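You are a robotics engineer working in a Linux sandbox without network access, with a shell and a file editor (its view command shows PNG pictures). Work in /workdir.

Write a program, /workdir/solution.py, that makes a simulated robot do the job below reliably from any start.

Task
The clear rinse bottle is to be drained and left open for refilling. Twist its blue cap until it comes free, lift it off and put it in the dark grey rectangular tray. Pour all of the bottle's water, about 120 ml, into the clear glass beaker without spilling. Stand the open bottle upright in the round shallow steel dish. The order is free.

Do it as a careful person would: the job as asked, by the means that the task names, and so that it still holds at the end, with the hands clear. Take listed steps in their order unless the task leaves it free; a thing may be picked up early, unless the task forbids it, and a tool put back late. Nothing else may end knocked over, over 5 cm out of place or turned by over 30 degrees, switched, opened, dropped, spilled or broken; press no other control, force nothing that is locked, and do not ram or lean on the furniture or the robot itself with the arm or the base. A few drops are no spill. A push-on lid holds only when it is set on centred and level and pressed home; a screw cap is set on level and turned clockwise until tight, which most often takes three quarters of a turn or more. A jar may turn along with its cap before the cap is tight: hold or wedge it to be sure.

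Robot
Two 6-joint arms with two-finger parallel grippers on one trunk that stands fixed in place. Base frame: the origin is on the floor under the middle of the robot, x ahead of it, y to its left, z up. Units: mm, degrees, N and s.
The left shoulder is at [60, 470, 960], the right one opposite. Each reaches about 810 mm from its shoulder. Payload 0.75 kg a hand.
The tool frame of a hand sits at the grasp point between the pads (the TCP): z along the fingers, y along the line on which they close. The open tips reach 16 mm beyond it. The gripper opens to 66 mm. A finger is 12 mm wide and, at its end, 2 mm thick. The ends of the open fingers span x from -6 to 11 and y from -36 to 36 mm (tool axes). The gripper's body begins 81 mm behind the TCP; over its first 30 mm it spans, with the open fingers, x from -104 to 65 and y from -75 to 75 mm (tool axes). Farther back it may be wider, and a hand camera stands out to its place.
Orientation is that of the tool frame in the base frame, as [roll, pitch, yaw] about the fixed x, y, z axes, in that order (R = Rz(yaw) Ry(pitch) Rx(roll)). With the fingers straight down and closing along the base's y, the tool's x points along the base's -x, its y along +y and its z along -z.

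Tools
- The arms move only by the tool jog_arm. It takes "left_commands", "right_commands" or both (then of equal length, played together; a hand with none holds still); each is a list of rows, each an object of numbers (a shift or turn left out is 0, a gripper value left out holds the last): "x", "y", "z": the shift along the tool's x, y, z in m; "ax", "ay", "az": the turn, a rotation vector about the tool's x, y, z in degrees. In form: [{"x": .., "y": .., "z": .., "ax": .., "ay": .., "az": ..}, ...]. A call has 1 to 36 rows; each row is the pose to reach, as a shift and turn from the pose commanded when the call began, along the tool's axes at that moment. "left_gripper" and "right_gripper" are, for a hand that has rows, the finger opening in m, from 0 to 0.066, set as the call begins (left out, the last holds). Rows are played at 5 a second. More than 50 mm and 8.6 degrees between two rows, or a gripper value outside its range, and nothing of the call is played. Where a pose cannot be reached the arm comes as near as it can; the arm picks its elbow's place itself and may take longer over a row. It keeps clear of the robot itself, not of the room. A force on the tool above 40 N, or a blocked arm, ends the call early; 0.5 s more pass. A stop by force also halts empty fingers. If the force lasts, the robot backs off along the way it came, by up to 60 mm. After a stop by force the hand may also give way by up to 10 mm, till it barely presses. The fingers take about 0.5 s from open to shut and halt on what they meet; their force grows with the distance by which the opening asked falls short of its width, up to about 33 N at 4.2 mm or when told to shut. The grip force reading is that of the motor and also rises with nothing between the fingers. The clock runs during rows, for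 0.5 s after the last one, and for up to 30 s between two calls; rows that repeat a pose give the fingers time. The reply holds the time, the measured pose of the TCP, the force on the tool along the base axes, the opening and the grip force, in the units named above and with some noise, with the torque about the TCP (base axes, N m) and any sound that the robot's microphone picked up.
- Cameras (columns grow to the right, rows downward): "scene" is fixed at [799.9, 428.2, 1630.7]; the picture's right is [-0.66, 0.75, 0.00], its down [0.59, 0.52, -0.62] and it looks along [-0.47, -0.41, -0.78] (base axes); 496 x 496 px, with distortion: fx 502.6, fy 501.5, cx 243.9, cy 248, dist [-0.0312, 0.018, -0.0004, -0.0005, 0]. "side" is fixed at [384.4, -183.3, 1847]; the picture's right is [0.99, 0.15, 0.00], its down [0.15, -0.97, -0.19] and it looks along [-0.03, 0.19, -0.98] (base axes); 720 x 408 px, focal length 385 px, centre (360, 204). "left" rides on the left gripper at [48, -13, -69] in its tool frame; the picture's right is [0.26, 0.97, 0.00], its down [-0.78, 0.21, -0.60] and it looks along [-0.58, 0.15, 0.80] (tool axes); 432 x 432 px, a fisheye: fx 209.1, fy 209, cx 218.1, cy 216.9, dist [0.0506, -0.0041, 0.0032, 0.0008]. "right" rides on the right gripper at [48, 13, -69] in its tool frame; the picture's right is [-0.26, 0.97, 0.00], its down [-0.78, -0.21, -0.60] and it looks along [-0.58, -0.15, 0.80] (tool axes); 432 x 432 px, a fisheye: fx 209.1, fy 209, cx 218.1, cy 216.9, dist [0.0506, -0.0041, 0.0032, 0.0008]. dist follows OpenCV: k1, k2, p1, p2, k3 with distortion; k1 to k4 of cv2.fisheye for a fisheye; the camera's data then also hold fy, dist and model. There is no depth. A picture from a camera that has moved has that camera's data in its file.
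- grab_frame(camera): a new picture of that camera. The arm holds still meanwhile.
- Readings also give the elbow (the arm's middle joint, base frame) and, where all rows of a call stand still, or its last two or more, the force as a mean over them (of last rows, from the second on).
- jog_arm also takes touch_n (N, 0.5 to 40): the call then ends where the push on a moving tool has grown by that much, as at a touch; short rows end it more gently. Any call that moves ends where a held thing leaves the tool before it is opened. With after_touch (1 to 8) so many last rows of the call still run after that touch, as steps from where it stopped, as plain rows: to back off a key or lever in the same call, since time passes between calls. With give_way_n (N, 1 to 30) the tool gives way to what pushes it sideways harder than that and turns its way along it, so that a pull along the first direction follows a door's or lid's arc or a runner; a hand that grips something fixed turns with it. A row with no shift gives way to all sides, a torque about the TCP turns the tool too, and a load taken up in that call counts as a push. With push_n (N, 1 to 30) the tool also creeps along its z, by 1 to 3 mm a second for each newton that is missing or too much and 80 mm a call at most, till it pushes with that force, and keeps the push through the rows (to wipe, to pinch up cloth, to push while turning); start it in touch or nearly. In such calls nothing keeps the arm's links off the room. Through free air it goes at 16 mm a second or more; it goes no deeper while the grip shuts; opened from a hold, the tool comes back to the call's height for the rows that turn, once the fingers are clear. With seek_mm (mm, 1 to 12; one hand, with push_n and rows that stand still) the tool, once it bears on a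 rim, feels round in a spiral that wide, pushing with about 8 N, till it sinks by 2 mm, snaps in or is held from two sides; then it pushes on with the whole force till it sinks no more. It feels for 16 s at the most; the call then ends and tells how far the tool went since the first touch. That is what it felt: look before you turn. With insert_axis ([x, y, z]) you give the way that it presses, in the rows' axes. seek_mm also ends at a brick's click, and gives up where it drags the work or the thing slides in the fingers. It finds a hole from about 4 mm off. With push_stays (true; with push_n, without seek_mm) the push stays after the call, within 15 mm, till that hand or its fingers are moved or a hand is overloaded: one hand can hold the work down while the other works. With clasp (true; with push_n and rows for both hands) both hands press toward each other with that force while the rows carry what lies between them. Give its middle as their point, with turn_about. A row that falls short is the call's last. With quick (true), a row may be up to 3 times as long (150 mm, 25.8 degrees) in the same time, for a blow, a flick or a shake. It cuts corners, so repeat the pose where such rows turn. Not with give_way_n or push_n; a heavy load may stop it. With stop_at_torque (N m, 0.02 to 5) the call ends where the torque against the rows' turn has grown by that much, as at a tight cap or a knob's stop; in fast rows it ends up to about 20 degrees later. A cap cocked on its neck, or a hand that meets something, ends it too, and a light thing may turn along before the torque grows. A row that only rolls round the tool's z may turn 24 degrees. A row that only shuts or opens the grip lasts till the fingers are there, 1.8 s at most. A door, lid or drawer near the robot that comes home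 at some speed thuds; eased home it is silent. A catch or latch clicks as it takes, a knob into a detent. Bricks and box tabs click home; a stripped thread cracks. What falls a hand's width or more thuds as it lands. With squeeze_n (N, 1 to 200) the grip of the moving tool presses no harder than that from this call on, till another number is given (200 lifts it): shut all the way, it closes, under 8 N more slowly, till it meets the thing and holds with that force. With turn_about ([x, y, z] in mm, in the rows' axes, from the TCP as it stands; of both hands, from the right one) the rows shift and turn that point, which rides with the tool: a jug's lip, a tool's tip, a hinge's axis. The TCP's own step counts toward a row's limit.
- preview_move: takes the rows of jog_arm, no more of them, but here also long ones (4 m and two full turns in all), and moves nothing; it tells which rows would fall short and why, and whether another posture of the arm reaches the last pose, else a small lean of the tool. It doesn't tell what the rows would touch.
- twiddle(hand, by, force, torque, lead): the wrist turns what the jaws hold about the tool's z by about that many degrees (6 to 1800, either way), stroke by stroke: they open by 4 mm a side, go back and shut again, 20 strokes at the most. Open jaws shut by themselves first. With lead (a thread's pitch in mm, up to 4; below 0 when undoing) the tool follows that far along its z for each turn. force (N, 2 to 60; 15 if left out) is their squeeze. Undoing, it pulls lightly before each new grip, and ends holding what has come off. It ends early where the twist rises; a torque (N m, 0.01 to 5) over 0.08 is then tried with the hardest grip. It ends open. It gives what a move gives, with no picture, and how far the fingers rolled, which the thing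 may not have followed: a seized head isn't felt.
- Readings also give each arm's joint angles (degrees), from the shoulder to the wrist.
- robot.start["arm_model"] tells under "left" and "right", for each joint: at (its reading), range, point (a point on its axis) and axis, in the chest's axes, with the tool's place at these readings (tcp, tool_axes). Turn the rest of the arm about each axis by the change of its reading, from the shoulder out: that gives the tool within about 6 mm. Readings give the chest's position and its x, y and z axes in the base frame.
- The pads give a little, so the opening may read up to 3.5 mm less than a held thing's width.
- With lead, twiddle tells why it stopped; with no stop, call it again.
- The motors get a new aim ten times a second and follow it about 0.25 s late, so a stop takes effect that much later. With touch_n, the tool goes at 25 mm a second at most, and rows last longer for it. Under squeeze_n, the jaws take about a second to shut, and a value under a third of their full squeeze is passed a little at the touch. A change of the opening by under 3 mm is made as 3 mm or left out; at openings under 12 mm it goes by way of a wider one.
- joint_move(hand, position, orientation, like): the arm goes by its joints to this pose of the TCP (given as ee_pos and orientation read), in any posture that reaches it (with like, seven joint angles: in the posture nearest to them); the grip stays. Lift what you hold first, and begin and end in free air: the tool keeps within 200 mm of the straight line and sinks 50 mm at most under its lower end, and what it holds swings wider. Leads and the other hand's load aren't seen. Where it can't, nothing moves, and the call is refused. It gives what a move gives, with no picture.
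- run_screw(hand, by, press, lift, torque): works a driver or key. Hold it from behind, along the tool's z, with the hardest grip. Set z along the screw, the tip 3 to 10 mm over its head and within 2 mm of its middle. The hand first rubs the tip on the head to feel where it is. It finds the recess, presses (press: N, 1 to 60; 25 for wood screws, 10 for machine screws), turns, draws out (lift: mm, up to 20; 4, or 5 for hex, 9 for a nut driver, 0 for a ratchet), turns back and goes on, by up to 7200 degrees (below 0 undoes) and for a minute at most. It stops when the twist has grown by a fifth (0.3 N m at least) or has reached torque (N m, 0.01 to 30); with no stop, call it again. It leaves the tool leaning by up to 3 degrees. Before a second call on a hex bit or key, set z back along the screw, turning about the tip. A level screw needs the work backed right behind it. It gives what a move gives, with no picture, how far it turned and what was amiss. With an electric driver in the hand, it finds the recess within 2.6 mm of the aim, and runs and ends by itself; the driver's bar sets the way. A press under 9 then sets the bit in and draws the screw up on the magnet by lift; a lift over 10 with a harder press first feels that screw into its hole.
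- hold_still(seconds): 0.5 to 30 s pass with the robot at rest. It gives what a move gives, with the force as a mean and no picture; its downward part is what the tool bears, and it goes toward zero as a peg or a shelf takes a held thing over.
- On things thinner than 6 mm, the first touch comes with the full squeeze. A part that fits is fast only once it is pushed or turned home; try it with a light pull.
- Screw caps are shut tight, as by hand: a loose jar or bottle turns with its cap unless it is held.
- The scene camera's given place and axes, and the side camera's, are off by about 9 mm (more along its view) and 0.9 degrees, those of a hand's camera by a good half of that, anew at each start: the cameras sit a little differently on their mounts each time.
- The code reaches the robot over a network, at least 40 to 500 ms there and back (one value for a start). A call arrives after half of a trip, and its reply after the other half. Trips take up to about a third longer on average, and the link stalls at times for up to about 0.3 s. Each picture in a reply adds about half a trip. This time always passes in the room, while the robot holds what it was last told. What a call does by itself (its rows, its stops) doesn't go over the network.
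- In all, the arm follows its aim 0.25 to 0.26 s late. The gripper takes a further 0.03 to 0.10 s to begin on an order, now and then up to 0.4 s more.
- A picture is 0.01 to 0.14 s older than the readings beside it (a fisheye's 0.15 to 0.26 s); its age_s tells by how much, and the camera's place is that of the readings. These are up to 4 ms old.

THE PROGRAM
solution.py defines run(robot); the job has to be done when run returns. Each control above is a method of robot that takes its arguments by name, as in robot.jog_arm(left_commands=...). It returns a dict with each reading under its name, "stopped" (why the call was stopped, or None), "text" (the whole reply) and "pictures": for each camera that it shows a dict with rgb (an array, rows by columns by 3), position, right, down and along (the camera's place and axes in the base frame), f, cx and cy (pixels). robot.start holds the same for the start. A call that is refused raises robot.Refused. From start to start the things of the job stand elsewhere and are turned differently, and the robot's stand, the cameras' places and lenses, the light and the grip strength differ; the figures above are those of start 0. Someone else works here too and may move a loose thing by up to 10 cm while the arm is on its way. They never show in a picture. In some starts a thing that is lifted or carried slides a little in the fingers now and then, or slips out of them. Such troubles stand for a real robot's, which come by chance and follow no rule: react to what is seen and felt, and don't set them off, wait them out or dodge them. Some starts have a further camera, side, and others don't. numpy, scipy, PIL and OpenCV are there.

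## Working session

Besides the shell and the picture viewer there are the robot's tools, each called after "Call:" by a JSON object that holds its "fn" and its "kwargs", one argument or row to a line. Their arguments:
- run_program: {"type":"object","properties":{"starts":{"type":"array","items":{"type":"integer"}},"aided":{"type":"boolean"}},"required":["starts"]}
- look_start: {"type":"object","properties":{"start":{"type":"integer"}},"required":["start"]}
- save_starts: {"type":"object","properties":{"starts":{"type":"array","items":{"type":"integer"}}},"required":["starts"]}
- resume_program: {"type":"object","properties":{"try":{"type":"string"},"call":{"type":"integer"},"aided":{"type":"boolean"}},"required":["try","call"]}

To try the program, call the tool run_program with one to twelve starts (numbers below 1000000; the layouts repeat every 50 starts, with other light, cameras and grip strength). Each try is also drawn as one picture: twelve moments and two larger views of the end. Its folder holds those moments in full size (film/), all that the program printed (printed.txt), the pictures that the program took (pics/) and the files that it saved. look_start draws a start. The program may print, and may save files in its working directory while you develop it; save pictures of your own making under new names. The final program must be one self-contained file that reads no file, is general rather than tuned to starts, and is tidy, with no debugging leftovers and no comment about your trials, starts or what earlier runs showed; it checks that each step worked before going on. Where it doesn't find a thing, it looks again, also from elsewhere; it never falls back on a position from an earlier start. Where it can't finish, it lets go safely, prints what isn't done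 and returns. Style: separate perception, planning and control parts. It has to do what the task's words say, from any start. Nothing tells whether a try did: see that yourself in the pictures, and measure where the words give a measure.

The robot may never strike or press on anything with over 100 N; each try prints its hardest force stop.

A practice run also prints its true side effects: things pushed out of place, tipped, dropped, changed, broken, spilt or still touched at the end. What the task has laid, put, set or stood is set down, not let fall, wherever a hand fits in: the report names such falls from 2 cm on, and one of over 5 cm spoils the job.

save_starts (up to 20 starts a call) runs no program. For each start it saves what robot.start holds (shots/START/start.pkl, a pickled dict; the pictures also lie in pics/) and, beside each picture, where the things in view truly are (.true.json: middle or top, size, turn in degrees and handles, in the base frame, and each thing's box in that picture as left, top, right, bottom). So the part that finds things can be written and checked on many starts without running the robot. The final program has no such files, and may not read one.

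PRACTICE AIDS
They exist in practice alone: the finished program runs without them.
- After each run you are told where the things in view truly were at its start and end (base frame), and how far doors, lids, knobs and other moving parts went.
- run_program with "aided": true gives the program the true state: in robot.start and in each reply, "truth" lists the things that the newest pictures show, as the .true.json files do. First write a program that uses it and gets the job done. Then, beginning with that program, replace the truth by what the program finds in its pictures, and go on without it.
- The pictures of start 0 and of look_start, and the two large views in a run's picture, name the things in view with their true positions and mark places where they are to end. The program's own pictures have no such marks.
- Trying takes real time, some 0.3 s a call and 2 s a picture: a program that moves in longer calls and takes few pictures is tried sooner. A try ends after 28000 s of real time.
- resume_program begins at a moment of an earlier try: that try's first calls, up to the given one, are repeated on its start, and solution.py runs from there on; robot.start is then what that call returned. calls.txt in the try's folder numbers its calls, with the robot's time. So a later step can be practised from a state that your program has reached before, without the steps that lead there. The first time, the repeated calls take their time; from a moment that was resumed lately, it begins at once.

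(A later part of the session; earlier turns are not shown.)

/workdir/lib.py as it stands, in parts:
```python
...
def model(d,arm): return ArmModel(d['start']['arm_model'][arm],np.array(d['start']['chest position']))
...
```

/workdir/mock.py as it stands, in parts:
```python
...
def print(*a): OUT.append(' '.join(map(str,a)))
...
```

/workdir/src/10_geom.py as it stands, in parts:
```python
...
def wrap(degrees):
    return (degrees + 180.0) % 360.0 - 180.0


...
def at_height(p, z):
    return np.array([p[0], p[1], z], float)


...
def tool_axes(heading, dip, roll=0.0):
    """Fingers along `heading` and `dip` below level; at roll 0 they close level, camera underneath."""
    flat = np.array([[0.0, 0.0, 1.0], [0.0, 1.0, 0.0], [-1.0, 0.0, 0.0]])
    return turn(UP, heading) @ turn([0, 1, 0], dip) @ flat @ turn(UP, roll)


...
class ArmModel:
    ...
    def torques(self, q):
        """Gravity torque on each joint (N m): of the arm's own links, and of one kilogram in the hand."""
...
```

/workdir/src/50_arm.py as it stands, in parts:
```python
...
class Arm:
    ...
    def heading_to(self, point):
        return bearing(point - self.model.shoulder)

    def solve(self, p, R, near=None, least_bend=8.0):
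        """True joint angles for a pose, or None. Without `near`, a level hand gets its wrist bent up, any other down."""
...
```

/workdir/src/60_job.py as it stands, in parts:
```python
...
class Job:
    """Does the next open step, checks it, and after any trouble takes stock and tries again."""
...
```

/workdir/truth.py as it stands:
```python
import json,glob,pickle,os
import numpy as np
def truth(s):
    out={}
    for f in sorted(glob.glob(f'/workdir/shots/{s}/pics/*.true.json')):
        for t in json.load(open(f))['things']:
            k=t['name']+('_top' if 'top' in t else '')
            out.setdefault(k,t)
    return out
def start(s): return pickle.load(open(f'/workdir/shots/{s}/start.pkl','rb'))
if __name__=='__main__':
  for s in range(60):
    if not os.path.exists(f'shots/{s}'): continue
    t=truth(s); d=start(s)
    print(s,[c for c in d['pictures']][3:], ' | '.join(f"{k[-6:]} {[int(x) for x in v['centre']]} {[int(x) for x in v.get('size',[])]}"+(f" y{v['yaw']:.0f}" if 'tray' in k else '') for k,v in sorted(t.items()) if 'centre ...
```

```bash
cd /workdir && cat src/30_shapes.py src/35_map.py; cat dev/harness.py dev/probe.py
```

```text
# --------------------------------------------------------------------------- perception: things

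BOTTLE_RADIUS, SHOULDER_HEIGHT, BOTTLE_HEIGHT, CAP_OVER_FOOT = 35.0, 88.0, 136.0, 129.5
DISH_FLOOR, TRAY_FLOOR = 14.0, 4.0
CELL = 2.0
WIDE_REACHES = (16, 10, 6, 3, 2)  # pixels, round by round, for a guess that may be a centimetre or two off


def arc(radius, z, start=0.0, stop=360.0, step=7.5):
    a = np.radians(np.linspace(start, stop, max(3, int(abs(stop - start) / step))))
    return np.c_[radius * np.cos(a), radius * np.sin(a), np.full(len(a), float(z))]


def cylinder_outline(eye, radius, bottom, top):
    """Silhouette of an upright cylinder."""
    facing, half = bearing(eye), np.degrees(np.arccos(min(1.0, radius / max(np.hypot(*eye[:2]), 1e-6))))
    near, far = (facing - half, facing + half), (facing + half, facing + 360 - half)
    curves = [arc(radius, top, *(far if eye[2] > top else near))]
    if half > 6:
        curves.append(arc(radius, bottom, *(near if eye[2] > bottom else far)))
        heights = np.linspace(bottom, top, 5 + int((top - bottom) / 8))[1:-1, None]
        curves += [radius * level(a) + UP * heights for a in near]
    return curves


def match(view, channel, kind, xs, ys, z, outlines, strong, stride=1.3):
    """For each outline (points and inward normals), the share of it that shows as an edge around each cell."""
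    pad = int(max(np.abs(points).max() for points, _ in outlines) / CELL) + 2
    more = CELL * np.arange(1, pad + 1)
    image, valid = view.plan(channel, *(np.r_[v[0] - more[::-1], v, v[-1] + more] for v in (xs, ys)), z)
    valid = cv2.erode(valid.astype(np.uint8), np.ones((5, 5), np.uint8))
    maps = {}

    def edges(way):
        if way not in maps:
            dx, dy = stride * level(way)[:2]
            before, after = (cv2.warpAffine(image, np.float32([[1, 0, s * dy], [0, 1, s * dx]]), image.shape[::-1])
                             for s in (1, -1))
            e = np.clip(response(before, image, after, kind) / strong, -1, 1).astype(np.float32)
            e = np.where(valid, cv2.dilate(e, np.ones((2, 2), np.uint8)), np.float32(0.25))
            maps[way] = np.where(valid, e - cv2.blur(np.maximum(e, 0), (15, 15)) * 0.5, e)
        return maps[way]

    scores = np.zeros((len(outlines), len(xs), len(ys)), np.float32)
    for score, (points, normals) in zip(scores, outlines):
        for (i, j), normal in zip(np.round(points[:, :2] / CELL).astype(int) + pad, normals):
            score += edges(15 * round(bearing(normal) / 15) % 360)[i:i + len(xs), j:j + len(ys)] / len(points)
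    return scores


def rings(radius, scales):
    return [(arc(radius * s, 0)[:-1], -arc(1, 0)[:-1]) for s in scales]


class Shape:
    """A thing's look, and the height `z` at which its origin is expected.

    `contrast` is that of a clear edge and `blur` the model's own error in mm; from nearer than `near` that error
    shows in the picture. A sighting counts if it is seen from at least the slope `steepness`, shows the share `least`
    of its edges and fits better than `doubt`, less `credit` where it is expected. Where its `scores` tell no heading,
    each of `headings` is tried.
    """
    headings, credit = (0.0,), 0.15

    def __init__(self, name, above_table):
        self.name, self.z = name, TABLE_Z + above_table


class Cap(Shape):
    """Ribbed blue cylinder; its origin is its middle."""
    radius, height, scales = 23.1, 26.0, (0.9, 1.0, 1.1, 1.2)
    contrast, blur, near = 0.12, 0.5, 130.0
    steepness, least, doubt = 0.55, 0.65, 0.8

    def edges(self, view, eye):
        return [(c, view.navy, "rise") for c in cylinder_outline(eye, self.radius, -self.height / 2, self.height / 2)]

    def scores(self, view, xs, ys, z):
        blue = np.clip((view.blue - 0.14) / 0.14, 0, 1).astype(np.float32)
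        return match(view, cv2.GaussianBlur(blue, (0, 0), 1.0), "rise", xs, ys, z + self.height / 2,
                     rings(self.radius, self.scales), 0.3).max(0), None


class LyingCap(Cap):
    """The cap on its side, its axis along x."""
    ON_SIDE = turn([0, 1, 0], 90)
    headings, scales = np.arange(0, 180, 15.0), (0.7, 0.8, 0.9, 1.0)
    steepness = 0.7

    def edges(self, view, eye):
        return [(c @ self.ON_SIDE.T, channel, kind) for c, channel, kind in super().edges(view, eye @ self.ON_SIDE)]


class LyingBottle(LyingCap):
    """The closed bottle on its side: the cap, and behind it the dark outline of the glass."""
    headings, blur, near = np.arange(0, 360, 15.0), 3.0, 300.0
    steepness, least, doubt = 0.6, 0.5, 0.55

    def edges(self, view, eye):
        abreast = at_height(eye @ self.ON_SIDE, 0)
        _, *body = cylinder_outline(abreast, BOTTLE_RADIUS - 1, 2 - CAP_OVER_FOOT, SHOULDER_HEIGHT - CAP_OVER_FOOT)
        _, skirt, *_ = cylinder_outline(abreast, self.radius, -self.height / 2, self.height / 2)
        top, _, *sides = super().edges(view, eye)
        glass = [(c @ self.ON_SIDE.T, view.grey, "line") for c in body]
        return [top, *sides, (skirt @ self.ON_SIDE.T, view.blue, "step"), *glass]


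class Beaker(Shape):
    """Glass whose rim shows as a thin dark ring; its origin is the middle of the rim."""
    radius, contrast, blur, near = 34.0, 0.06, 0.7, 130.0
    steepness, least, doubt = 0.5, 0.75, 0.75

    def edges(self, view, eye):
        return [(arc(self.radius, 0), view.grey, "line")]

    def scores(self, view, xs, ys, z):
        return match(view, view.grey, "line", xs, ys, z, rings(self.radius, (0.92, 0.96, 1.0, 1.04, 1.08)),
                     0.08, stride=2.0).max(0), None


class Mouth(Beaker):
    """The open bottle's mouth, a smaller ring of the same look."""
    radius, contrast, blur = 17.0, 0.06, 1.5


class Dish(Shape):
    """Steel dish; its origin is the middle of the rim."""
    radius, floor_radius, depth = 72.0, 65.5, 40.0
    contrast, blur, near = 0.08, 4.0, 420.0
    steepness, least, doubt = 0.85, 0.7, 0.5

    def edges(self, view, eye):
        floor = arc(self.floor_radius, -self.depth, bearing(eye), bearing(eye) + 360)
        through = floor + (eye - floor) * self.depth / (eye[2] + self.depth)
        floor = floor[np.hypot(through[:, 0], through[:, 1]) < self.radius - 6]
        return [(c, view.grey, kind) for c, kind in ((arc(self.radius, 0), "fall"), (floor, "rise")) if len(c) > 3]

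    def scores(self, view, xs, ys, z):
        scales = (0.94, 0.97, 1.0, 1.03, 1.06)
        rim = match(view, view.grey, "fall", xs, ys, z, rings(self.radius, scales), 0.2).max(0)
        floor = match(view, view.grey, "rise", xs, ys, z - self.depth, rings(self.floor_radius, scales), 0.2).max(0)
        return 0.5 * (rim + cv2.dilate(floor, np.ones((5, 5), np.uint8))), None


class Tray(Shape):
    """Dark rectangular tray whose walls show as darker bands; its origin is the middle of the rim."""
    half, radius, height = np.array([107.8, 63.2, 0.0]), 125.0, 25.0
    contrast, blur, near = 0.2, 1.5, 350.0
    steepness, least, doubt, credit = 0.6, 0.45, 0.75, 0.02

    def sides(self):
        for out in np.array([[1, 0, 0], [0, 1, 0], [-1, 0, 0], [0, -1, 0]]):
            reach = np.cross(UP, out) * (self.half - 12)
            count = int(np.linalg.norm(reach) / 6)
            yield np.linspace(out * self.half - reach, out * self.half + reach, count), out

    def edges(self, view, eye):
        return [(side - UP * self.height * ((eye - side[0]) @ out > 0), view.grey, "fall") for side, out in self.sides()]

    def scores(self, view, xs, ys, z):
        points = np.concatenate([side for side, _ in self.sides()])
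        normals = np.concatenate([np.tile(-out, (len(side), 1)) for side, out in self.sides()])
        yaws = np.arange(0, 180, 5.0)
        outlines = [(points @ turn(UP, yaw).T, normals @ turn(UP, yaw).T) for yaw in yaws]
        soft = cv2.GaussianBlur(view.grey, (0, 0), 2.0)
        scores = match(view, soft, "line", xs, ys, z - self.height / 2, outlines, 0.3, stride=5.0)
        return scores.max(0), yaws[scores.argmax(0)]


class Sighting:
    """A shape fitted to the edges in one view: place, axes, spread of the place, and how well it fits."""

    def __init__(self, shape, view, place, axes, reaches=(9, 6, 3, 2), lean=2.5):
        self.shape, self.view = shape, view
        x, zoom = np.r_[place, 0, 0, 0], np.clip(shape.near / np.linalg.norm(place - view.origin), 1.0, 3.0)
        for reach in reaches:
            points, found, normals, weight, shown = self.trace(x[:3], from_rotvec(x[3:]) @ axes, reach * zoom)

            def misfit(x):
                drawn = view.project(x[:3] + points @ (from_rotvec(x[3:]) @ axes).T)
                return np.r_[((drawn - found) * normals).sum(1) * weight / max(0.5, 0.2 * reach) / zoom,
                             x[3:] / [lean, lean, 10], (x[:3] - place) / 25]

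            fit = least_squares(misfit, x, loss="cauchy", max_nfev=12)
            x = np.r_[fit.x[:3], np.clip(fit.x[3:5], -7 * lean, 7 * lean), fit.x[5]]
        self.local, self.axes = (x[:3] - view.origin) @ view.axes, from_rotvec(x[3:]) @ axes
        self.spread = np.linalg.inv(fit.jac.T @ fit.jac + 1e-4 * np.eye(6))[:3, :3]
        self.shown = shown.mean()
        self.quality = ((np.abs(misfit(x)[:len(points)]) < 1.6) * weight).sum() / max(shown.sum(), 1)

    @property
    def place(self):
        return self.view.origin + self.view.axes @ self.local

    def trace(self, place, axes, reach):
        view, parts = self.view, []
        for points, channel, kind in self.shape.edges(view, (view.origin - place) @ axes):
            px = view.project(place + points @ axes.T)
            normals = normals_of(px)
            normals *= np.sign(((view.project(place) - px) * normals).sum(1).sum())
            shift, strength = snap(channel, px, normals, reach, kind)
            found = px + normals * shift[:, None]
            shown = (sample(view.valid, px) > 0.99) & (sample(view.valid, found) > 0.99)
            parts.append((points, found, normals, np.clip(2 * strength / self.shape.contrast - 1, 0, 1) * shown, shown))
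        return (np.concatenate(column) for column in zip(*parts))


def best_of(sightings):
    return max(sightings, key=lambda sighting: sighting.quality * sighting.shown)


def search(shape, view, low, high, count=3):
    """The best fits of a shape whose origin lies at its height between the corners `low` and `high`."""
    xs, ys = (np.arange(a, b, CELL) for a, b in zip(low[:2], high[:2]))
    score, yaws = shape.scores(view, xs, ys, shape.z)
    sightings = []
    for _ in range(count):
        i, j = np.unravel_index(score.argmax(), score.shape)
        if score[i, j] < 0.3:
            break
        sightings.append(best_of(Sighting(shape, view, np.array([xs[i], ys[j], shape.z]), turn(UP, yaw), (5, 3, 2))
                                 for yaw in (shape.headings if yaws is None else [yaws[i, j]])))
        score[np.hypot(xs[:, None] - xs[i], ys - ys[j]) < 30] = 0
    return sightings


def track_cap(view, place, axis=UP):
    return Sighting(CAP, view, place, swing_onto(UP, axis), WIDE_REACHES)


def cap_shows(view, place):
    """Whether the picture is blue where the cap's near wall should be."""
    facing = bearing(view.origin - place)
    wall = np.concatenate([arc(CAP.radius, z, facing - 30, facing + 30) for z in (-6, 0, 6)])
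    px = view.project(place + wall)
    return np.mean(100 * sample(view.blue, px) > 0.15 * np.exp(sample(view.grey, px))) > 0.6


def find_held_cap(view, place, axis):
    """The cap on the held bottle, as seen from above."""
    found = search(Cap("held cap", place[2] - TABLE_Z), view, place[:2] - 60, place[:2] + 60, 1)
    return best_of(track_cap(view, guess, axis) for guess in [place] + [sighting.place for sighting in found])


def find_mouth(view, place, axis):
    """The mouth of the held bottle, which may have slid by some centimetres from `place`."""
    axes, span = swing_onto(UP, axis), np.arange(-30, 30.1, 1.5)
    shifts = np.stack(np.meshgrid(span, span, [0.0]), -1).reshape(-1, 3)
    values = (sample(view.grey, view.project(place + (shifts[:, None] + arc(MOUTH.radius + more, 0)) @ axes.T))
              for more in (-3, 0, 3))
    score = np.clip(response(*values, "line") / 0.12, -1, 1).mean(1)
    sightings = []
    for _ in range(3):
        shift = shifts[score.argmax()]
        sightings.append(Sighting(MOUTH, view, place + axes @ shift, axes, (4, 3, 2), lean=5.0))
        score[np.linalg.norm(shifts - shift, axis=1) < 5] = -1
    return best_of(sightings)


def stream_shows(view, lip, across):
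    """Whether a thin bright line hangs under the lip."""
    drop = np.arange(8.0, 40.0, 2.0)[:, None, None]
    aside = np.arange(-10, 10.1, 0.5)[:, None] + np.linspace(-0.3, 0.3, 7) * (drop - drop.mean())
    before, middle, after = (sample(view.grey, view.project(lip - UP * drop[..., None] + across * (aside + s)[..., None]))
                             for s in (-3, 0, 3))
    return np.median(middle - np.maximum(before, after), axis=0).max() > 0.022


BEAKER, DISH, TRAY = Beaker("beaker", 95), Dish("dish", 42), Tray("tray", 24)
CAP, LYING_BOTTLE = Cap("capped bottle", CAP_OVER_FOOT), LyingBottle("lying bottle", BOTTLE_RADIUS)
LOOSE_CAP, LYING_CAP = Cap("loose cap", 15), LyingCap("lying cap", 25)
MOUTH, MOUTH_IN_DISH = Mouth("open bottle", BOTTLE_HEIGHT), Mouth("bottle in the dish", BOTTLE_HEIGHT + DISH_FLOOR)


# --------------------------------------------------------------------------- perception: the map

class Eye:
    """A hand camera on an arm whose joints read off by unknown amounts.

    `errors` holds the seven joint offsets, then a small turn and shift of the camera on its mount.
    """
    SPREAD = np.array([1.2, 1.2, 0.01, 1.2, 3.0, 3.0, 3.0, 0.5, 0.5, 0.5, 1.0, 1.0, 1.0])

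    def __init__(self, model):
        self.model = model
        self.errors = np.zeros(13)
        self.mount = None

    def pose(self, reading):
        """Place and axes of the camera at these joint readings."""
        p, R = self.model.forward(reading + self.errors[:7])
        return p + R @ (self.mount[0] + self.errors[10:]), R @ from_rotvec(self.errors[7:10]) @ self.mount[1]

    def slopes(self, reading, point):
        """How a point that rides with the camera moves with each error."""
        axes, pivots, _, R = self.model.chain(reading + self.errors[:7])
        origin = self.pose(reading)[0]
        return np.c_[np.radians(np.cross(axes, point - pivots)).T, np.radians(np.cross(R.T, point - origin)).T, R]


class Map:
    """Places of the things on the table and the errors of both arms, adjusted together to all sightings."""

    def __init__(self, eyes):
        self.eyes = list(eyes)
        self.places = []
        self.heights = []  # what is known of each place's height: its value and its spread
        self.current, self.headings = {}, {}
        self.records = []
        self.ties = set()  # places that link the two arms, and so are never doubted
        self.spread = np.diag(np.tile(Eye.SPREAD, len(self.eyes)) ** 2)

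    def __contains__(self, shape):
        return shape in self.current

    def __getitem__(self, shape):
        return self.places[self.current[shape]].copy()

    def axes(self, shape):
        return turn(UP, self.headings.get(shape, 0.0))

    def forget(self, *shapes):
        for shape in shapes:
            self.current.pop(shape, None)

    def expect(self, shape, place):
        """Give a thing a new place, of which there is no sighting yet."""
        self.current[shape] = len(self.places)
        self.places.append(place)
        self.heights.append((shape.z, 1.0))
        self.adjust()

    def record(self, sighting, index):
        view, local = sighting.view, sighting.local
        size_error = np.hypot(0.01, 0.3 * np.linalg.norm(local) / (view.focal[0] * sighting.shape.radius))
        spread = view.axes.T @ sighting.spread @ view.axes + np.outer(local, local) * size_error ** 2
        return view.eye, view.reading, index, local, spread + np.eye(3) * (sighting.shape.blur ** 2 + 1.2)

    def linearise(self, record):
        """Miss, slopes over all unknowns and spread of one record, in the base frame."""
        eye, reading, index, local, spread = record
        origin, axes = eye.pose(reading)
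        seen = origin + axes @ local
        slopes = np.zeros((3, 13 * len(self.eyes) + 3 * len(self.places)))
        k = 13 * self.eyes.index(eye)
        slopes[:, k:k + 13] = eye.slopes(reading, seen)
        if index is None:
            return seen, slopes, axes @ spread @ axes.T
        k = 13 * len(self.eyes) + 3 * index
        slopes[:, k:k + 3] = -np.eye(3)
        return seen - self.places[index], slopes, axes @ spread @ axes.T

    def surprise(self, sighting):
        """How far, in standard deviations, a sighting lies from the thing's height and from its known place."""
        seen, slopes, spread = self.linearise(self.record(sighting, None))
        high = abs(seen[2] - sighting.shape.z) / np.sqrt((slopes @ self.spread @ slopes.T + spread)[2, 2] + 4)
        if sighting.shape not in self:
            return high, np.inf
        miss, slopes, spread = self.linearise(self.record(sighting, self.current[sighting.shape]))
        return high, np.sqrt(miss @ np.linalg.solve(slopes @ self.spread @ slopes.T + spread + np.eye(3), miss))

    def add(self, sighting):
        """Take a sighting in; a thing that is not where it was gets a new place."""
        shape, seen = sighting.shape, self.linearise(self.record(sighting, None))[0]
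        if shape not in self or self.surprise(sighting)[1] > (4.5 if gap(seen, self[shape]) > 20 else 7.5):
            self.expect(shape, seen)
        self.headings[shape] = bearing(sighting.axes[:, 0])
        self.take_in(sighting, self.current[shape])

    def tie(self, sighting, eye, reading, place, blur):
        """Link the arms by a thing that one sees and the other holds at `place`, give or take `blur` along its tool's axes.

        Returns the place that suits both best.
        """
        origin, axes = eye.pose(reading)
        to_camera, index = eye.mount[1].T, len(self.places)
        self.records.append((eye, reading, index, (place - origin) @ axes, to_camera @ np.diag(blur ** 2) @ to_camera.T))
        self.places.append(place)
        self.heights.append((place[2], 1e3))
        self.ties.add(index)
        self.take_in(sighting, index)
        return self.places[index]

    def take_in(self, sighting, index):
        self.records.append(self.record(sighting, index))
        self.adjust()
        view = sighting.view
        view.origin, view.axes = view.eye.pose(view.reading)

    def adjust(self):
        split = 13 * len(self.eyes)
        prior = np.concatenate([Eye.SPREAD] * len(self.eyes) + [[1e3, 1e3, spread] for _, spread in self.heights]) ** -2.0
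        for sweep in range(4):
            off = np.concatenate([eye.errors for eye in self.eyes] +
                                 [UP * (p[2] - z) for p, (z, _) in zip(self.places, self.heights)])
            normal, pull = np.diag(prior), prior * off
            for record in self.records:
                miss, slopes, spread = self.linearise(record)
                weight = np.linalg.inv(spread)
                if sweep and record[2] not in self.ties:
                    weight /= 1 + miss @ weight @ miss / 9
                normal += slopes.T @ weight @ slopes
                pull += slopes.T @ weight @ miss
            self.spread = np.linalg.inv(normal)
            step = -self.spread @ pull
            for eye, change in zip(self.eyes, step[:split].reshape(-1, 13)):
                eye.errors += change
            self.places = [p + change for p, change in zip(self.places, step[split:].reshape(-1, 3))]

    def spot(self, view, shape):
        """The sighting of a thing in a view, if there is a trustworthy one."""
        if shape in self:
            low, high = self[shape][:2] - 125, self[shape][:2] + 125
        else:
            low, high = np.maximum([190, -640], view.origin[:2] - 360), np.minimum([740, 640], view.origin[:2] + 360)
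        found = search(shape, view, low, high)
        if isinstance(shape, (Cap, Tray)) and shape in self:
            found.append(Sighting(shape, view, self[shape], self.axes(shape), WIDE_REACHES))
        best, best_rank = None, shape.doubt
        for sighting in found:
            way = view.origin - sighting.place
            high_by, off_by = self.surprise(sighting)
            is_bottle = shape is BEAKER and any(gap(sighting.place, self[top]) < 55 for top in (CAP, MOUTH) if top in self)
            in_place = shape in self and gap(sighting.place, self[shape]) < 30
            steep = unit(way)[2] > shape.steepness or shape is CAP and in_place
            plausible = np.linalg.norm(way) < 480 and steep and high_by < (5.0 if in_place else 3.5)
            rank = sighting.quality + shape.credit * (off_by < 4.5)
            if plausible and not is_bottle and sighting.shown > shape.least and rank > best_rank:
                best, best_rank = sighting, rank
        return best

    def confirms(self, view, shape):
        """Whether a close view, which may show only a part of a thing, has it still in its place."""
        seen = Sighting(shape, view, self[shape], self.axes(shape), (12, 8, 5, 3))
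        return seen.shown < 0.25 or (seen.quality > 0.4 and gap(seen.place, self[shape]) < 12)

    def follow(self, view, shape):
        """Take in a close view of a thing that is expected near its place; tells whether it was there."""
        seen = Sighting(shape, view, self[shape], self.axes(shape), WIDE_REACHES)
        there = seen.quality > shape.doubt - 0.1 and gap(seen.place, self[shape]) < 25
        if there:
            self.add(seen)
        return there

    def observe(self, view, *shapes):
        """Take in what a view shows of these things; returns the sightings by thing."""
        seen = {}
        for shape in shapes:
            sighting = self.spot(view, shape)
            if sighting:
                self.add(sighting)
                seen[shape] = sighting
        return seen


# ---- DEV HARNESS
import pickle, builtins, traceback
np.set_printoptions(precision=1, suppress=True, linewidth=220)
LOG = open("log.txt", "w")
def log(*a): builtins.print(*a, file=LOG, flush=True)
def print(*a): log("PRINT", COUNT[0], *a); builtins.print(" ".join(map(str, a))[:90])
TRUTH, SHOTS, MOVES, CALLS, COUNT, JOB, LAST = {}, [], [], [], [0], [], {}
TN = {'lying bottle': 'cap', 'lying cap': 'cap', 'held cap': 'cap', 'capped bottle': 'cap', 'bottle in the dish': 'lab bottle', 'loose cap': 'cap', 'open bottle': 'lab bottle', 'beaker': 'lab beaker', 'dish': 'steel parts dish', 'tray': 'cap tray'}
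def _note(r):
    for t in r.get("truth", []) or []:
        if "centre" in t and (t["name"] in TN.values()): TRUTH[t["name"]] = t
def _watch():
    if not JOB: return
    job = JOB[0]
    for n, t in TRUTH.items():
        c, where = np.array(t["centre"], float), "table"
        for arm, name, lo, hi in ((job.left, "lab bottle", 30, 64.5), (job.right, "cap", 35, 52), (job.left, "cap", 30, 64.5)):
            p, R = arm.pose
            if n == name and lo < arm.width < hi and np.linalg.norm(c - p) < 75 and where == "table": c, where = (c - p) @ R, arm.name
        if n == "cap" and where == "left": LAST.pop(n, None); continue
        if n in LAST and LAST[n][0] == where and np.linalg.norm(c - LAST[n][1]) < (2.5 if where == "table" else 4.5): continue
        if n in LAST and (LAST[n][0] == where or n != "cap"): log("  TRUTH", COUNT[0], n, LAST[n][0], LAST[n][1], "->", where, c, "tilt", t["tilt"], "w", job.left.width, job.right.width)
        LAST[n] = (where, c)
_call = Link.call
def _logged(self, name, **kw):
    try: r = _call(self, name, **kw)
    except Exception as e:
        log("REFUSED", name, e); raise
    COUNT[0] += 1; _note(r); s = ""
    for h in ("left", "right"):
        if (kw.get("hand") == h or h + "_commands" in kw) and h + "_ee_pos" in r:
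            s += f" {h[0]} n{len(kw.get(h + '_commands', []))} p{r[h+'_ee_pos']} q{r[h+'_joint angles']} F{r[h+'_contact_force']} w{r[h+'_width']} g{r[h+'_finger_force']}".replace(", ", " ")
    extra = [l for l in r["text"].split("\n") if not l.startswith(("left_", "right_", "chest", "time_s", "left joints", "right joints", "taken", "stops so far"))]
    read = {k: v for k, v in self.readings.items() if k.startswith(("left_", "right_"))}
    if name == "grab_frame":
        SHOTS.append(dict(cam=kw["camera"], pic=r["pictures"][kw["camera"]], n=COUNT[0], read=read, truth=dict(TRUTH), step=STEP[0])); extra = []
    CALLS.append(dict(n=COUNT[0], name=name, read=read, truth=dict(TRUTH), step=STEP[0]))
    log("#", COUNT[0], name, kw.get("camera", ""), r.get("time_s", ""), s, ("NOTE " + str(extra)) if extra else "")
    _watch()
    return r
Link.call = _logged
_send = Arm.send
def _sent(self, aims, **kw):
    before, aim0 = self.reading, self.aim
    r = _send(self, aims, **kw); MOVES.append(dict(load=self.load, arm=self.name, before=before, aim0=aim0, aims=np.array(aims), after=self.reading, stop=r, w=self.width)); return r
Arm.send = _sent
_follow = Arm.trace
def _followed(self, postures, *a, **kw):
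    r = _follow(self, postures, *a, **kw); p, R = self.model.forward(postures[-1]); log("     miss", self.pose[0] - p, to_rotvec(self.pose[1] @ R.T), "at", self.pose[0]); return r
Arm.trace = _followed
_fold = Arm.fold
def _folded(self, goal, stair, *a): log("  FOLD", COUNT[0], self.name, round(self.bend), stair, goal - self.joints); return _fold(self, goal, stair, *a)
Arm.fold = _folded
_look = Arm.look
def _looked(self):
    v = _look(self); SHOTS[-1].update(origin=v.origin, axes=v.axes, errors=self.eye.errors.copy(), mount=self.eye.mount); return v
Arm.look = _looked
_add = Map.add
def _added(self, s):
    sur = self.surprise(s); n = len(self.places); _add(self, s); t = TRUTH.get(TN[s.shape.name])
    log("  seen", COUNT[0], s.shape.name, s.place, f"q{s.quality:.2f} shown{s.shown:.2f} sur {sur[0]:.1f} {sur[1]:.1f}", "NEW" if len(self.places) > n else "", "->", self[s.shape], "err", "" if t is None else self[s.shape][:2] - t["centre"][:2])
Map.add = _added
STEP = [""]
if "Job" in globals():
    def _wrap(name):
        f = getattr(Job, name)
        def g(self, *a, **kw):
            JOB[:] = [self]; STEP[0] = name; log("STEP", name, COUNT[0], self.link.readings["time_s"]); return f(self, *a, **kw)
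        g.__name__ = name; setattr(Job, name, g)
    for _n in ("survey", "take_bottle", "unscrew", "stow_cap", "pour", "stand_bottle", "recover", "move_beaker", "return_beaker", "fetch_cap", "give_up", "find_dish", "regrasp", "shift_bottle"):
        if hasattr(Job, _n): _wrap(_n)
_run = run
def run(robot):
    _note(robot.start)
    try: _run(robot)
    except Exception: log('CRASH', traceback.format_exc().replace('\n', ' | ')[-500:]); builtins.print(traceback.format_exc()[-160:])
    finally:
        if all(n in TRUTH for n in TN.values()):
            c = {n: np.array(TRUTH[n]["centre"], float) for n in TRUTH}
            log("END", COUNT[0], "cap-tray", c["cap"] - c["cap tray"], "bottle-dish", c["lab bottle"] - c["steel parts dish"], "tilt", TRUTH["lab bottle"]["tilt"])
        pickle.dump(dict(start={k: v for k, v in robot.start.items() if k != "pictures"}, shots=SHOTS, moves=MOVES, calls=CALLS), open("shots.pkl", "wb"))
def _lip():
    job = JOB[0]; h = job.hold
    if h is None or "lab bottle" not in TRUTH: return
    m, a = h.placed(job.left.pose); tm = np.array(TRUTH["lab bottle"]["centre"]) + 68 * a
    if angle_between(a, UP) < 45: return
    lip = tm - 18 * unit(UP - a * a[2]) - at_height(TRUTH["lab beaker"]["centre"], 875); d = unit(at_height(a, 0))
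    log("  LIP", COUNT[0], "tilt", round(angle_between(a, UP)), TRUTH["lab bottle"]["tilt"], "fwd/side/up", np.array([lip @ d, lip @ np.cross(UP, d), lip[2]]), "mouth err", m - tm)
_look2 = Arm.look
def _looked2(self):
    v = _look2(self)
    if STEP[0] == "pour": _lip()
    return v
Arm.look = _looked2
_confirms = Map.confirms
def _confirmed(self, view, shape):
    seen = Sighting(shape, view, self[shape], self.axes(shape), (12, 8, 5, 3)); r = _confirms(self, view, shape)
    SHOTS[-1].update(expected=self[shape], expected_axes=self.axes(shape))
    log("  confirm", COUNT[0], shape.name, seen.place - self[shape], "q%.2f shown%.2f" % (seen.quality, seen.shown), r); return r
Map.confirms = _confirmed

_pp = pouring_postures
def pouring_postures(arm, hold, beaker):
    r = _pp(arm, hold, beaker)
    if JOB and "lab beaker" in TRUTH and JOB[0].hold:
        m, a = hold.placed(arm.pose); tm = np.array(TRUTH["lab bottle"]["centre"]) + 68 * a
        e = (beaker - at_height(TRUTH["lab beaker"]["centre"], 875)) - (m - tm); d = unit(at_height(r and arm.model.forward(r[1][6])[1] @ hold.axis, 0))
        log("  AIM", COUNT[0], "beaker used", beaker, "map", JOB[0].map[BEAKER], "aim error fwd/side/up", np.array([e @ d, e @ np.cross(UP, d), e[2]]), "mouth in tool", hold.mouth)
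    return r
_fm = find_mouth
def find_mouth(view, place, axis):
    r = _fm(view, place, axis); log("  MOUTH", COUNT[0], "q%.2f" % r.quality, r.place - place); return r
def show(tag, r):
    t = {x["name"]: (x.get("centre"), x.get("tilt")) for x in r.get("truth", []) if x["name"] in ("lab bottle", "lab beaker")}
    print(tag, r.get("time_s"), r.get("left_ee_pos"), r.get("left_orientation"), r.get("left_joint angles"), r.get("left_width"), r.get("left_contact_force"), t)
def run(robot):
    show("start", robot.start)
    show("scene", robot.grab_frame(camera="scene"))
    show("right", robot.grab_frame(camera="right"))
    show("left", robot.grab_frame(camera="left"))
```

```bash
cd /workdir && cat > t_far.py <<'E'
import glob,pickle
from truth import start as start_of
for f in sorted(glob.glob('src/*.py')): exec(compile(open(f).read(),f,'exec'))
np.set_printoptions(precision=1,suppress=True,linewidth=200)
class Robot:
    class Refused(Exception): pass
    def __init__(s,n): s.start=start_of(n)
job=Job(Robot(20)); L=job.left; Rr=job.right
print(L.model.shoulder,L.model.upper,L.model.fore,L.model.hand,L.model.crank)
cap=np.array([626,75,815.])
for dip in range(90,29,-5):
    R=tool_axes(L.heading_to(cap),dip,wrap(2*(L.heading_to(cap)-25))/2)
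    out=[]
    for z in (795,815,905,890,930,1000):
        q=L.solve(at_height(cap,z),R,least_bend=0)
        if q is None: out.append('  -  '); continue
        own,held=L.model.torques(q)
        out.append('%3.0f/%4.1f'%(q[3]-L.model.crank, 11.45-own[1]-0.77*0.2*held[1]))
    print(dip,out)
E
python3 t_far.py; grep -h "shift_bottle" runs/*/log.txt 2>/dev/null | wc -l; grep -l "lying bottle" runs/*/log.txt
```

```text
[ 60. 470. 960.] [ 59.6   0.  300. ] 299.92755792426806 199.81454804035218 11.241600682437847
90 ['  -  ', '  -  ', '  -  ', '  -  ', '  -  ', '  -  ']
85 ['  -  ', '  -  ', '  -  ', '  -  ', '  -  ', '  -  ']
80 ['  -  ', '  -  ', '  -  ', '  -  ', '  -  ', '  -  ']
75 ['  -  ', '  -  ', '  -  ', '  -  ', '  -  ', '  -  ']
70 ['  -  ', '  -  ', '  -  ', '  -  ', '  -  ', '  -  ']
65 ['  -  ', '  -  ', '  -  ', '  -  ', '  -  ', '  -  ']
60 [' 26/-0.9', ' 25/-0.9', ' 13/-0.9', ' 17/-0.8', '  -  ', '  -  ']
55 [' 36/-0.7', ' 36/-0.7', ' 30/-0.6', ' 31/-0.6', ' 25/-0.5', '  -  ']
50 [' 44/-0.5', ' 44/-0.5', ' 39/-0.3', ' 41/-0.3', ' 37/-0.3', ' 23/-0.3']
45 [' 50/-0.3', ' 50/-0.3', ' 47/-0.1', ' 48/-0.1', ' 45/-0.1', ' 35/-0.0']
40 [' 55/-0.2', ' 55/-0.1', ' 53/ 0.1', ' 54/ 0.0', ' 51/ 0.1', ' 43/ 0.2']
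35 [' 58/-0.1', ' 59/-0.0', ' 58/ 0.2', ' 59/ 0.2', ' 57/ 0.3', ' 50/ 0.4']
30 [' 61/ 0.0', ' 62/ 0.1', ' 62/ 0.3', ' 62/ 0.3', ' 61/ 0.4', ' 56/ 0.6']
17
runs/025_start21/log.txt
runs/026_start21/log.txt
runs/027_start21/log.txt
runs/028_start21/log.txt
runs/029_start3/log.txt
runs/029_start4/log.txt
```

```bash
cd /workdir && grep -H "left the tool" runs/*/printed.txt | cut -c1-170; for f in runs/025_start21 runs/028_start21 runs/029_start3 runs/029_start4; do echo == $f; grep -E "TRUTH.*lab bottle|STEP|PRINT|seen.*lying" $f/log.txt | head -24 | cut -c1-190; done; ls dev
```

```text
runs/004_start5/printed.txt:40 jog_arm  44.7  l p[371.4, -26.3, 884.9] F[0.7, -2.1, 0.5] T[0.25, 0.23, 0.04] w24.6 g0.9 stopped in row 3 (left hand): the held thing left 
runs/016_start8/printed.txt:unscrew: the left arm was stopped: stopped in row 17 (left hand): the held thing left the tool; the commanded pose is now the measured one
runs/016_start8/printed.txt:take_bottle: the left arm was stopped: stopped in row 13 (left hand): the held thing left the tool; the commanded pose is now the measured one
runs/023_start8/printed.txt:take_bottle: the left arm was stopped in row 6 (left hand): the held thing left the tool
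runs/024_start19/printed.txt:take_bottle: the left arm was stopped in row 9 (left hand): the held thing left the tool
runs/024_start21/printed.txt:take_bottle: the left arm was stopped in row 7 (left hand): the held thing left the tool
runs/024_start21/printed.txt:take_bottle: the left arm was stopped in row 12 (left hand): the held thing left the tool
runs/027_start21/printed.txt:take_bottle: the right arm was stopped in row 7 (right hand): the held thing left the tool
runs/031_start21/printed.txt:take_bottle: the left arm was stopped in row 5 (left hand): the held thing left the tool
runs/032_start90/printed.txt:take_bottle: the left arm was stopped in row 11 (left hand): the held thing left the tool
runs/032_start90/printed.txt:take_bottle: the left arm was stopped in row 12 (left hand): the held thing left the tool
runs/033_start138/printed.txt:take_bottle: the left arm was stopped in row 6 (left hand): the held thing left the tool
runs/035_start100/printed.txt:take_bottle: the left arm was stopped in row 8 (left hand): the held thing left the tool
runs/035_start100/printed.txt:take_bottle: the left arm was stopped in row 11 (left hand): the held thing left the tool
runs/035_start105/printed.txt:take_bottle: the left arm was stopped in row 6 (left hand): the held thing left the tool
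runs/035_start107/printed.txt:take_bottle: the left arm was stopped in row 6 (left hand): the held thing left the tool
runs/036_start112/printed.txt:take_bottle: the left arm was stopped in row 9 (left hand): the held thing left the tool
runs/037_start141/printed.txt:take_bottle: the left arm was stopped in row 18 (left hand): the held thing left the tool
runs/047_start152/printed.txt:take_bottle: the left arm was stopped in row 14 (left hand): the held thing left the tool
runs/048_start170/printed.txt:take_bottle: the left arm was stopped in row 13 (left hand): the held thing left the tool
== runs/025_start21
STEP survey 0 120.3
STEP take_bottle 16 142.2
  seen 18 lying bottle [364.6 -95.1 814.2] q0.80 shown1.00 sur 0.1 inf NEW -> [364.3 -94.6 815. ] err [ -9.7 -11.6]
  seen 20 lying bottle [376.5 -84.4 816.4] q0.68 shown1.00 sur 0.3 0.9  -> [376.4 -85.2 815. ] err [ 2.4 -2.2]
STEP raise_bottle 20 147.6
PRINT 20 The bottle has fallen over.
  seen 26 lying bottle [381.  -85.6 814.7] q0.87 shown1.00 sur 0.0 0.5  -> [380.7 -85.5 815. ] err [ 6.7 -2.5]
  seen 28 lying bottle [380.3 -85.8 815.8] q0.90 shown1.00 sur 0.2 0.2  -> [380.5 -85.6 815.1] err [ 6.5 -2.6]
  seen 31 lying bottle [380.  -86.7 816.1] q0.91 shown1.00 sur 0.3 0.4  -> [380.3 -85.9 815.1] err [ 6.3 -2.9]
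  TRUTH 35 lab bottle table [393. -26. 815.] -> table [394. -24. 844.] tilt 56 w 65.8 45.1
  TRUTH 37 lab bottle table [394. -24. 844.] -> table [405.  -4. 853.] tilt 29 w 65.8 45.1
PRINT 38 take_bottle: the right arm cannot reach [415.  -5. 920.]
STEP recover 38 188.6
  TRUTH 40 lab bottle table [405.  -4. 853.] -> table [404.  -8. 852.] tilt 32 w 65.8 66.1
STEP take_bottle 49 212.4
  TRUTH 65 lab bottle table [404.  -8. 852.] -> table [409. -15. 851.] tilt 36 w 66.1 66.1
  TRUTH 66 lab bottle table [409. -15. 851.] -> left [ 64.7  26.8 -26.1] tilt 35 w 45.8 66.1
PRINT 66 take_bottle: the bottle is not between the fingers
STEP recover 66 254.8
  TRUTH 68 lab bottle left [ 64.7  26.8 -26.1] -> table [411. -14. 852.] tilt 35 w 45.8 66.1
  TRUTH 69 lab bottle table [411. -14. 852.] -> left [ 65.   25.3 -26. ] tilt 35 w 45.8 66.1
  TRUTH 71 lab bottle left [ 65.   25.3 -26. ] -> table [414. -12. 852.] tilt 33 w 66.1 66.1
  TRUTH 72 lab bottle table [414. -12. 852.] -> table [410.  -9. 852.] tilt 31 w 66.1 66.1
STEP take_bottle 73 270.4
== runs/028_start21
STEP survey 0 120.3
STEP take_bottle 16 145.8
  seen 18 lying bottle [365.1 -95.  814.8] q0.73 shown1.00 sur 0.0 inf NEW -> [365.1 -94.9 815. ] err [ -8.9 -11.9]
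  seen 20 lying bottle [381.3 -89.2 816.4] q0.72 shown1.00 sur 0.2 1.1  -> [380.9 -89.8 815.1] err [ 6.9 -6.8]
STEP shift_bottle 20 154.5
  seen 23 lying bottle [382.6 -89.3 812.9] q0.79 shown1.00 sur 0.4 0.4  -> [382.3 -89.6 815. ] err [ 8.3 -6.6]
  seen 27 lying bottle [382.4 -88.5 815.2] q0.83 shown1.00 sur 0.1 0.3  -> [382.5 -89.1 815. ] err [ 8.5 -6.1]
  seen 29 lying bottle [381.8 -89.1 815.6] q0.84 shown1.00 sur 0.2 0.2  -> [382.3 -89.1 815. ] err [ 8.3 -6.1]
  TRUTH 33 lab bottle table [393. -26. 815.] -> table [381. -73. 864.] tilt 0 w 65.8 44.1
  TRUTH 35 lab bottle table [381. -73. 864.] -> table [370. -64. 866.] tilt 0 w 65.8 43.8
  TRUTH 37 lab bottle table [370. -64. 866.] -> table [370. -65. 855.] tilt 0 w 65.8 43.8
  TRUTH 38 lab bottle table [370. -65. 855.] -> table [371. -64. 849.] tilt 1 w 65.8 43.8
STEP take_bottle 47 216.4
  TRUTH 63 lab bottle table [371. -64. 849.] -> left [ 11.5   3.  -14.9] tilt 0 w 61.6 65.5
STEP unscrew 64 253.0
  TRUTH 68 lab bottle left [ 11.5   3.  -14.9] -> left [ 13.5  -2.  -16.7] tilt 0 w 61.6 65.5
STEP stow_cap 102 361.0
STEP pour 117 395.7
PRINT 121 pour: the beaker is not where it was
STEP recover 121 407.6
STEP pour 128 430.1
STEP move_beaker 132 435.6
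STEP pour 156 485.2
  TRUTH 174 lab bottle left [ 13.5  -2.  -16.7] -> left [ 15.3   2.1 -17.4] tilt 53 w 61.2 66.1
== runs/029_start3
STEP survey 0 0.0
  TRUTH 28 lab bottle table [415.  86. 848.] -> left [11.6  7.1 66.3] tilt 1 w 47.5 66.0
  TRUTH 29 lab bottle left [11.6  7.1 66.3] -> table [377.  -1. 828.] tilt 77 w 46.0 66.0
PRINT laying the left arm was stopped in row 24 (left hand): the held thing left the tool
  TRUTH 31 lab bottle table [377.  -1. 828.] -> table [373.  -1. 815.] tilt 90 w 66.0 66.0
PRINT laid -120 left [330.0, -44.0, 815.0] 90
  seen 43 lying bottle [305.2 -31.  825.1] q0.55 shown1.00 sur 1.2 inf NEW -> [306.1 -35.6 815.1] err [-23.9   8.4]
  seen 45 lying bottle [315.5 -36.8 805.7] q0.75 shown1.00 sur 1.8 2.3  -> [309.9 -35.7 814.9] err [-20.1   8.3]
PRINT found lying bottle -135 -135
STEP shift_bottle 45 81.4
  seen 48 lying bottle [314.5 -36.7 810.5] q0.66 shown1.00 sur 0.8 1.2  -> [313.4 -36.5 814.8] err [-16.6   7.5]
  seen 50 lying bottle [315.7 -37.8 814.8] q0.72 shown1.00 sur 0.0 0.9  -> [314.  -36.8 814.8] err [-16.    7.2]
  seen 53 lying bottle [315.7 -37.2 815.8] q0.72 shown1.00 sur 0.2 0.6  -> [314.4 -36.8 814.8] err [-15.6   7.2]
  TRUTH 57 lab bottle table [373.  -1. 815.] -> table [339. -31. 866.] tilt 4 w 66.0 43.5
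  TRUTH 59 lab bottle table [339. -31. 866.] -> table [352. -35. 872.] tilt 4 w 66.0 43.5
  TRUTH 61 lab bottle table [352. -35. 872.] -> table [352. -35. 859.] tilt 3 w 66.0 43.5
  TRUTH 62 lab bottle table [352. -35. 859.] -> table [352. -35. 849.] tilt 3 w 66.0 43.5
  TRUTH 65 lab bottle table [352. -35. 849.] -> table [352. -32. 848.] tilt 0 w 66.0 65.5
PRINT stood [352.0, -32.0, 848.0] 0 [330.  -40.  909.5]
PRINT found capped bottle 0 0
  TRUTH 84 lab bottle table [352. -32. 848.] -> left [ 9.1  1.6 63. ] tilt 1 w 46.8 65.5
  TRUTH 85 lab bottle left [ 9.1  1.6 63. ] -> left [-7.6  8.6 51.7] tilt 19 w 53.5 65.5
PRINT laying the left arm was stopped in row 25 (left hand): the force on the tool passed its limit at 40 N (the readings are from after the stop)
  TRUTH 87 lab bottle left [-7.6  8.6 51.7] -> table [403.  61. 848.] tilt 0 w 66.0 65.5
== runs/029_start4
STEP survey 0 0.0
  TRUTH 31 lab bottle table [446.  65. 848.] -> table [450.  68. 848.] tilt 0 w 65.9 65.9
  TRUTH 32 lab bottle table [450.  68. 848.] -> table [452.  70. 849.] tilt 1 w 65.9 57.0
  TRUTH 33 lab bottle table [452.  70. 849.] -> table [459. -31. 827.] tilt 78 w 65.9 52.1
  TRUTH 34 lab bottle table [459. -31. 827.] -> table [464. -32. 815.] tilt 90 w 65.9 65.9
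PRINT laid -81 right [487.0, -89.0, 815.0] 90
  seen 44 lying bottle [491.1 -90.9 811.3] q0.72 shown0.98 sur 0.4 inf NEW -> [489.8 -88.4 815. ] err [2.8 0.6]
  seen 54 lying bottle [495.3 -93.8 807.7] q0.64 shown1.00 sur 0.8 inf NEW -> [490.7 -90.8 814.9] err [ 3.7 -1.8]
  seen 58 lying bottle [490.4 -86.  814.7] q0.63 shown0.79 sur 0.0 inf NEW -> [490.2 -85.9 815. ] err [3.2 3.1]
PRINT trouble the capped bottle was not found
STEP recover 60 133.7
  seen 73 lying bottle [493.2 -97.2 808. ] q0.58 shown0.80 sur 0.6 inf NEW -> [489.2 -93.  815. ] err [ 2.2 -4. ]
  seen 79 lying bottle [491.8 -90.6 811.7] q0.73 shown0.98 sur 0.3 inf NEW -> [490.7 -88.3 815. ] err [3.7 0.7]
  seen 89 lying bottle [491.7 -90.3 813.9] q0.60 shown1.00 sur 0.1 inf NEW -> [491.  -89.9 815. ] err [ 4.  -0.9]
  seen 93 lying bottle [490.7 -85.7 815.7] q0.65 shown0.79 sur 0.1 inf NEW -> [491. -86. 815.] err [4. 3.]
PRINT trouble the capped bottle was not found
STEP recover 95 237.5
  seen 112 lying bottle [492.1 -92.7 813. ] q0.74 shown1.00 sur 0.2 inf NEW -> [491.4 -91.3 815. ] err [ 4.4 -2.3]
  seen 122 lying bottle [490.2 -89.8 814. ] q0.62 shown1.00 sur 0.1 inf NEW -> [489.6 -89.4 815. ] err [ 2.6 -0.4]
  seen 126 lying bottle [488.9 -85.3 815.5] q0.66 shown0.80 sur 0.1 inf NEW -> [489.  -85.5 815. ] err [2.  3.5]
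PRINT trouble the capped bottle was not found
STEP recover 128 314.6
base.py
cam.py
e1.py
e2.py
e3.py
e4.py
edge.py
harness.py
kin.py
probe.py
vis0.py
x1.py
x2.py
x20.py
x21.py
x3.py
x_margin.py
```

```bash
cd /workdir && cat ed.py; grep -n "FINGER_OUTLINE" -A3 src/20_view.py | head -20; sed -n 80,140p mock.py; grep -n "overhead_axes\|pinch_cap\|roomy_spot" src/*.py
```

```text
def edit(p, pairs):
    s=open(p).read()
    for a,b in pairs:
        assert s.count(a)==1,(p,a,s.count(a))
        s=s.replace(a,b)
    open(p,'w').write(s)
def between(p,a,b,new):
    s=open(p).read(); i=s.index(a); j=s.index(b,i) if b else len(s)
    open(p,'w').write(s[:i]+new+s[j:])
8:FINGER_OUTLINE = np.array([[-45, 8, -85], [-24.3, 5, -47.6], [-3, -1, 18], [9.5, 0, 20], [19, 22, -27], [22, 40, -40],
9-                           [20, 90, -70], [-45, 90, -85]], float)
10-
11-
--
109:            self.hide(p + ((FINGER_OUTLINE + [0, width / 2, 0]) * [1, side, 1]) @ R.T)
110-
111-
112-def fit_mount(view, p, R, width):
        n=KEY[type(shape)]; s.shape,s.view,s.place=shape,view,W.pos[n].copy(); s.axes=turn(UP,W.yaw) if n=='tray' else swing_onto(UP,W.axis[n])
        pts=np.vstack([c for c,_,_ in shape.edges(view,(view.origin-s.place)@s.axes)])
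        s.shown=view.sees(s.place+pts@s.axes.T).mean(); s.local=(s.place-view.origin)@view.axes; s.spread=np.eye(3); s.quality=0.95 if np.linalg.norm(place-s.place)<25 and s.shown>0.3 else 0.2
def find_mouth(view,place,axis): return Sighting(MOUTH,view,place,None)
def search(shape,view,low,high,count=3):
    if isinstance(shape,LyingCap): return []
    n=KEY[type(shape)]; c=W.pos[n]
    if n=='mouth' and W.capped: return []
    return [Sighting(shape,view,c,None)] if np.all(c[:2]>low) and np.all(c[:2]<high) and abs(c[2]-shape.z)<20 else []
def adj(s):
    s.spread=np.eye(26+3*len(s.places))*0.01
    if s.records: r=s.records[-1]; s.places[r[2]]=s.linearise(r[:2]+(None,)+r[3:])[0]
Map.adjust=adj
def stream_shows(*a): return False
def cap_shows(view,place): return np.linalg.norm(place-W.pos['cap'])<20
for _n in ("survey","take_bottle","unscrew","stow_cap","pour","stand_bottle","recover","move_beaker","return_beaker","fetch_cap","give_up","find_dish"):
    def wrap_(name):
        f=getattr(Job,name)
        def g(s,*a,**k):
            old=W.step; W.step=name; W.job=s; W.steps.append(name); log('STEP',name)
            trig={'take_bottle':'mouth','stow_cap':'tray','pour':'beaker','stand_bottle':'dish'}.get(name)
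            if MOVE and trig==MOVE and not W.moved:
                W.moved=True
                for _ in range(100):
                    c=W.pos[MOVE]+level(rng.uniform(0,360))*rng.uniform(60,100); rad={'mouth':40,'tray':100,'beaker':40,'dish':80}
                    if c[0]>min(W.pos[MOVE][0],300) and all(gap(c,W.pos[o])>rad[o]+rad[MOVE]+10 for o in rad if o!=MOVE and o not in W.held): W.pos[MOVE]=c; break
                if W.capped: W.pos['cap']=W.pos['mouth']-6.5*UP
            try: return f(s,*a,**k)
            finally:
                if name=='move_beaker': W.step=old
        g.__name__=name; setattr(Job,name,g)
    wrap_(_n)
LIM={'weak':0,'beaker':9,'table':8,'plat':12,'hands':35,'bottle':25,'retract':44,'SPILL':1}
for n in map(int,args or range(50)):
    T={**truth(n+50 if n<10 else n),**truth(n)}; rng=np.random.default_rng(n)
    def c(name,alt,z,d):
        t=T.get(name) or T.get(alt); return at_height((t.get('centre') or t['top']) if t else d,z)
    W.pos=dict(mouth=c('lab bottle','',916,None),cap=c('lab bottle','',909.5,None),beaker=c('lab beaker','',875,None),dish=c('steel parts dish','nut dish_top',822,(400,300)),tray=c('cap tray','cap tray_top',804,(390,-330)))
    W.yaw=T.get('cap tray',{'yaw':0})['yaw']; W.axis={k:UP for k in W.pos}; W.held={}; W.capped=True; W.poured=W.moved=False; W.strokes=W.calls=W.pics=0; W.clear={}; W.step=''; W.steps=[]; OUT.clear(); VC.clear()
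    b0=W.pos['beaker'].copy()
    try: run(Robot(n))
    except Exception: OUT.append(traceback.format_exc()[-110:]); log(traceback.format_exc())
    tight={k:v for k,v in W.clear.items() if v[0]<LIM[k]}
    ok=gap(W.pos['cap'],W.pos['tray'])<20 and gap(W.pos['mouth'],W.pos['dish'])<20 and W.poured and gap(W.pos['beaker'],b0)<45+100*(MOVE=='beaker')
    notes=[o[:110] for o in OUT if not o.startswith('Done')]
    if not ok or tight or notes or V: builtins.print(n,'ok' if ok else 'FAIL',W.calls,W.pics,tight,notes[:3],len(notes),W.pos[MOVE] if MOVE else '')
src/40_plan.py:135:def roomy_spot(arm, place, obstacles):
src/40_plan.py:180:def overhead_axes(arm, *places, along=None):
src/60_job.py:159:        target = roomy_spot(self.left, first, self.obstacles(BEAKER, DISH, TRAY))
src/60_job.py:161:        R = overhead_axes(arm, target, first)
src/60_job.py:163:        self.pinch_cap(arm, shape, DEEP_CAP_GRIP, squeeze=self.LIGHT_SQUEEZE)
src/60_job.py:295:    def pinch_cap(self, arm, shape, grip, squeeze=200):
src/60_job.py:297:        R = overhead_axes(arm, self.map[shape], along=self.map.headings[shape] if isinstance(shape, LyingCap) else None)
src/60_job.py:335:            R = overhead_axes(right, at_height(tray, 890))
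src/60_job.py:356:        self.pinch_cap(right, self.scout.find_any(right, (LOOSE_CAP, LYING_CAP), 220), CAP_GRIP)
src/60_job.py:375:        R = overhead_axes(right, beaker, target)
```

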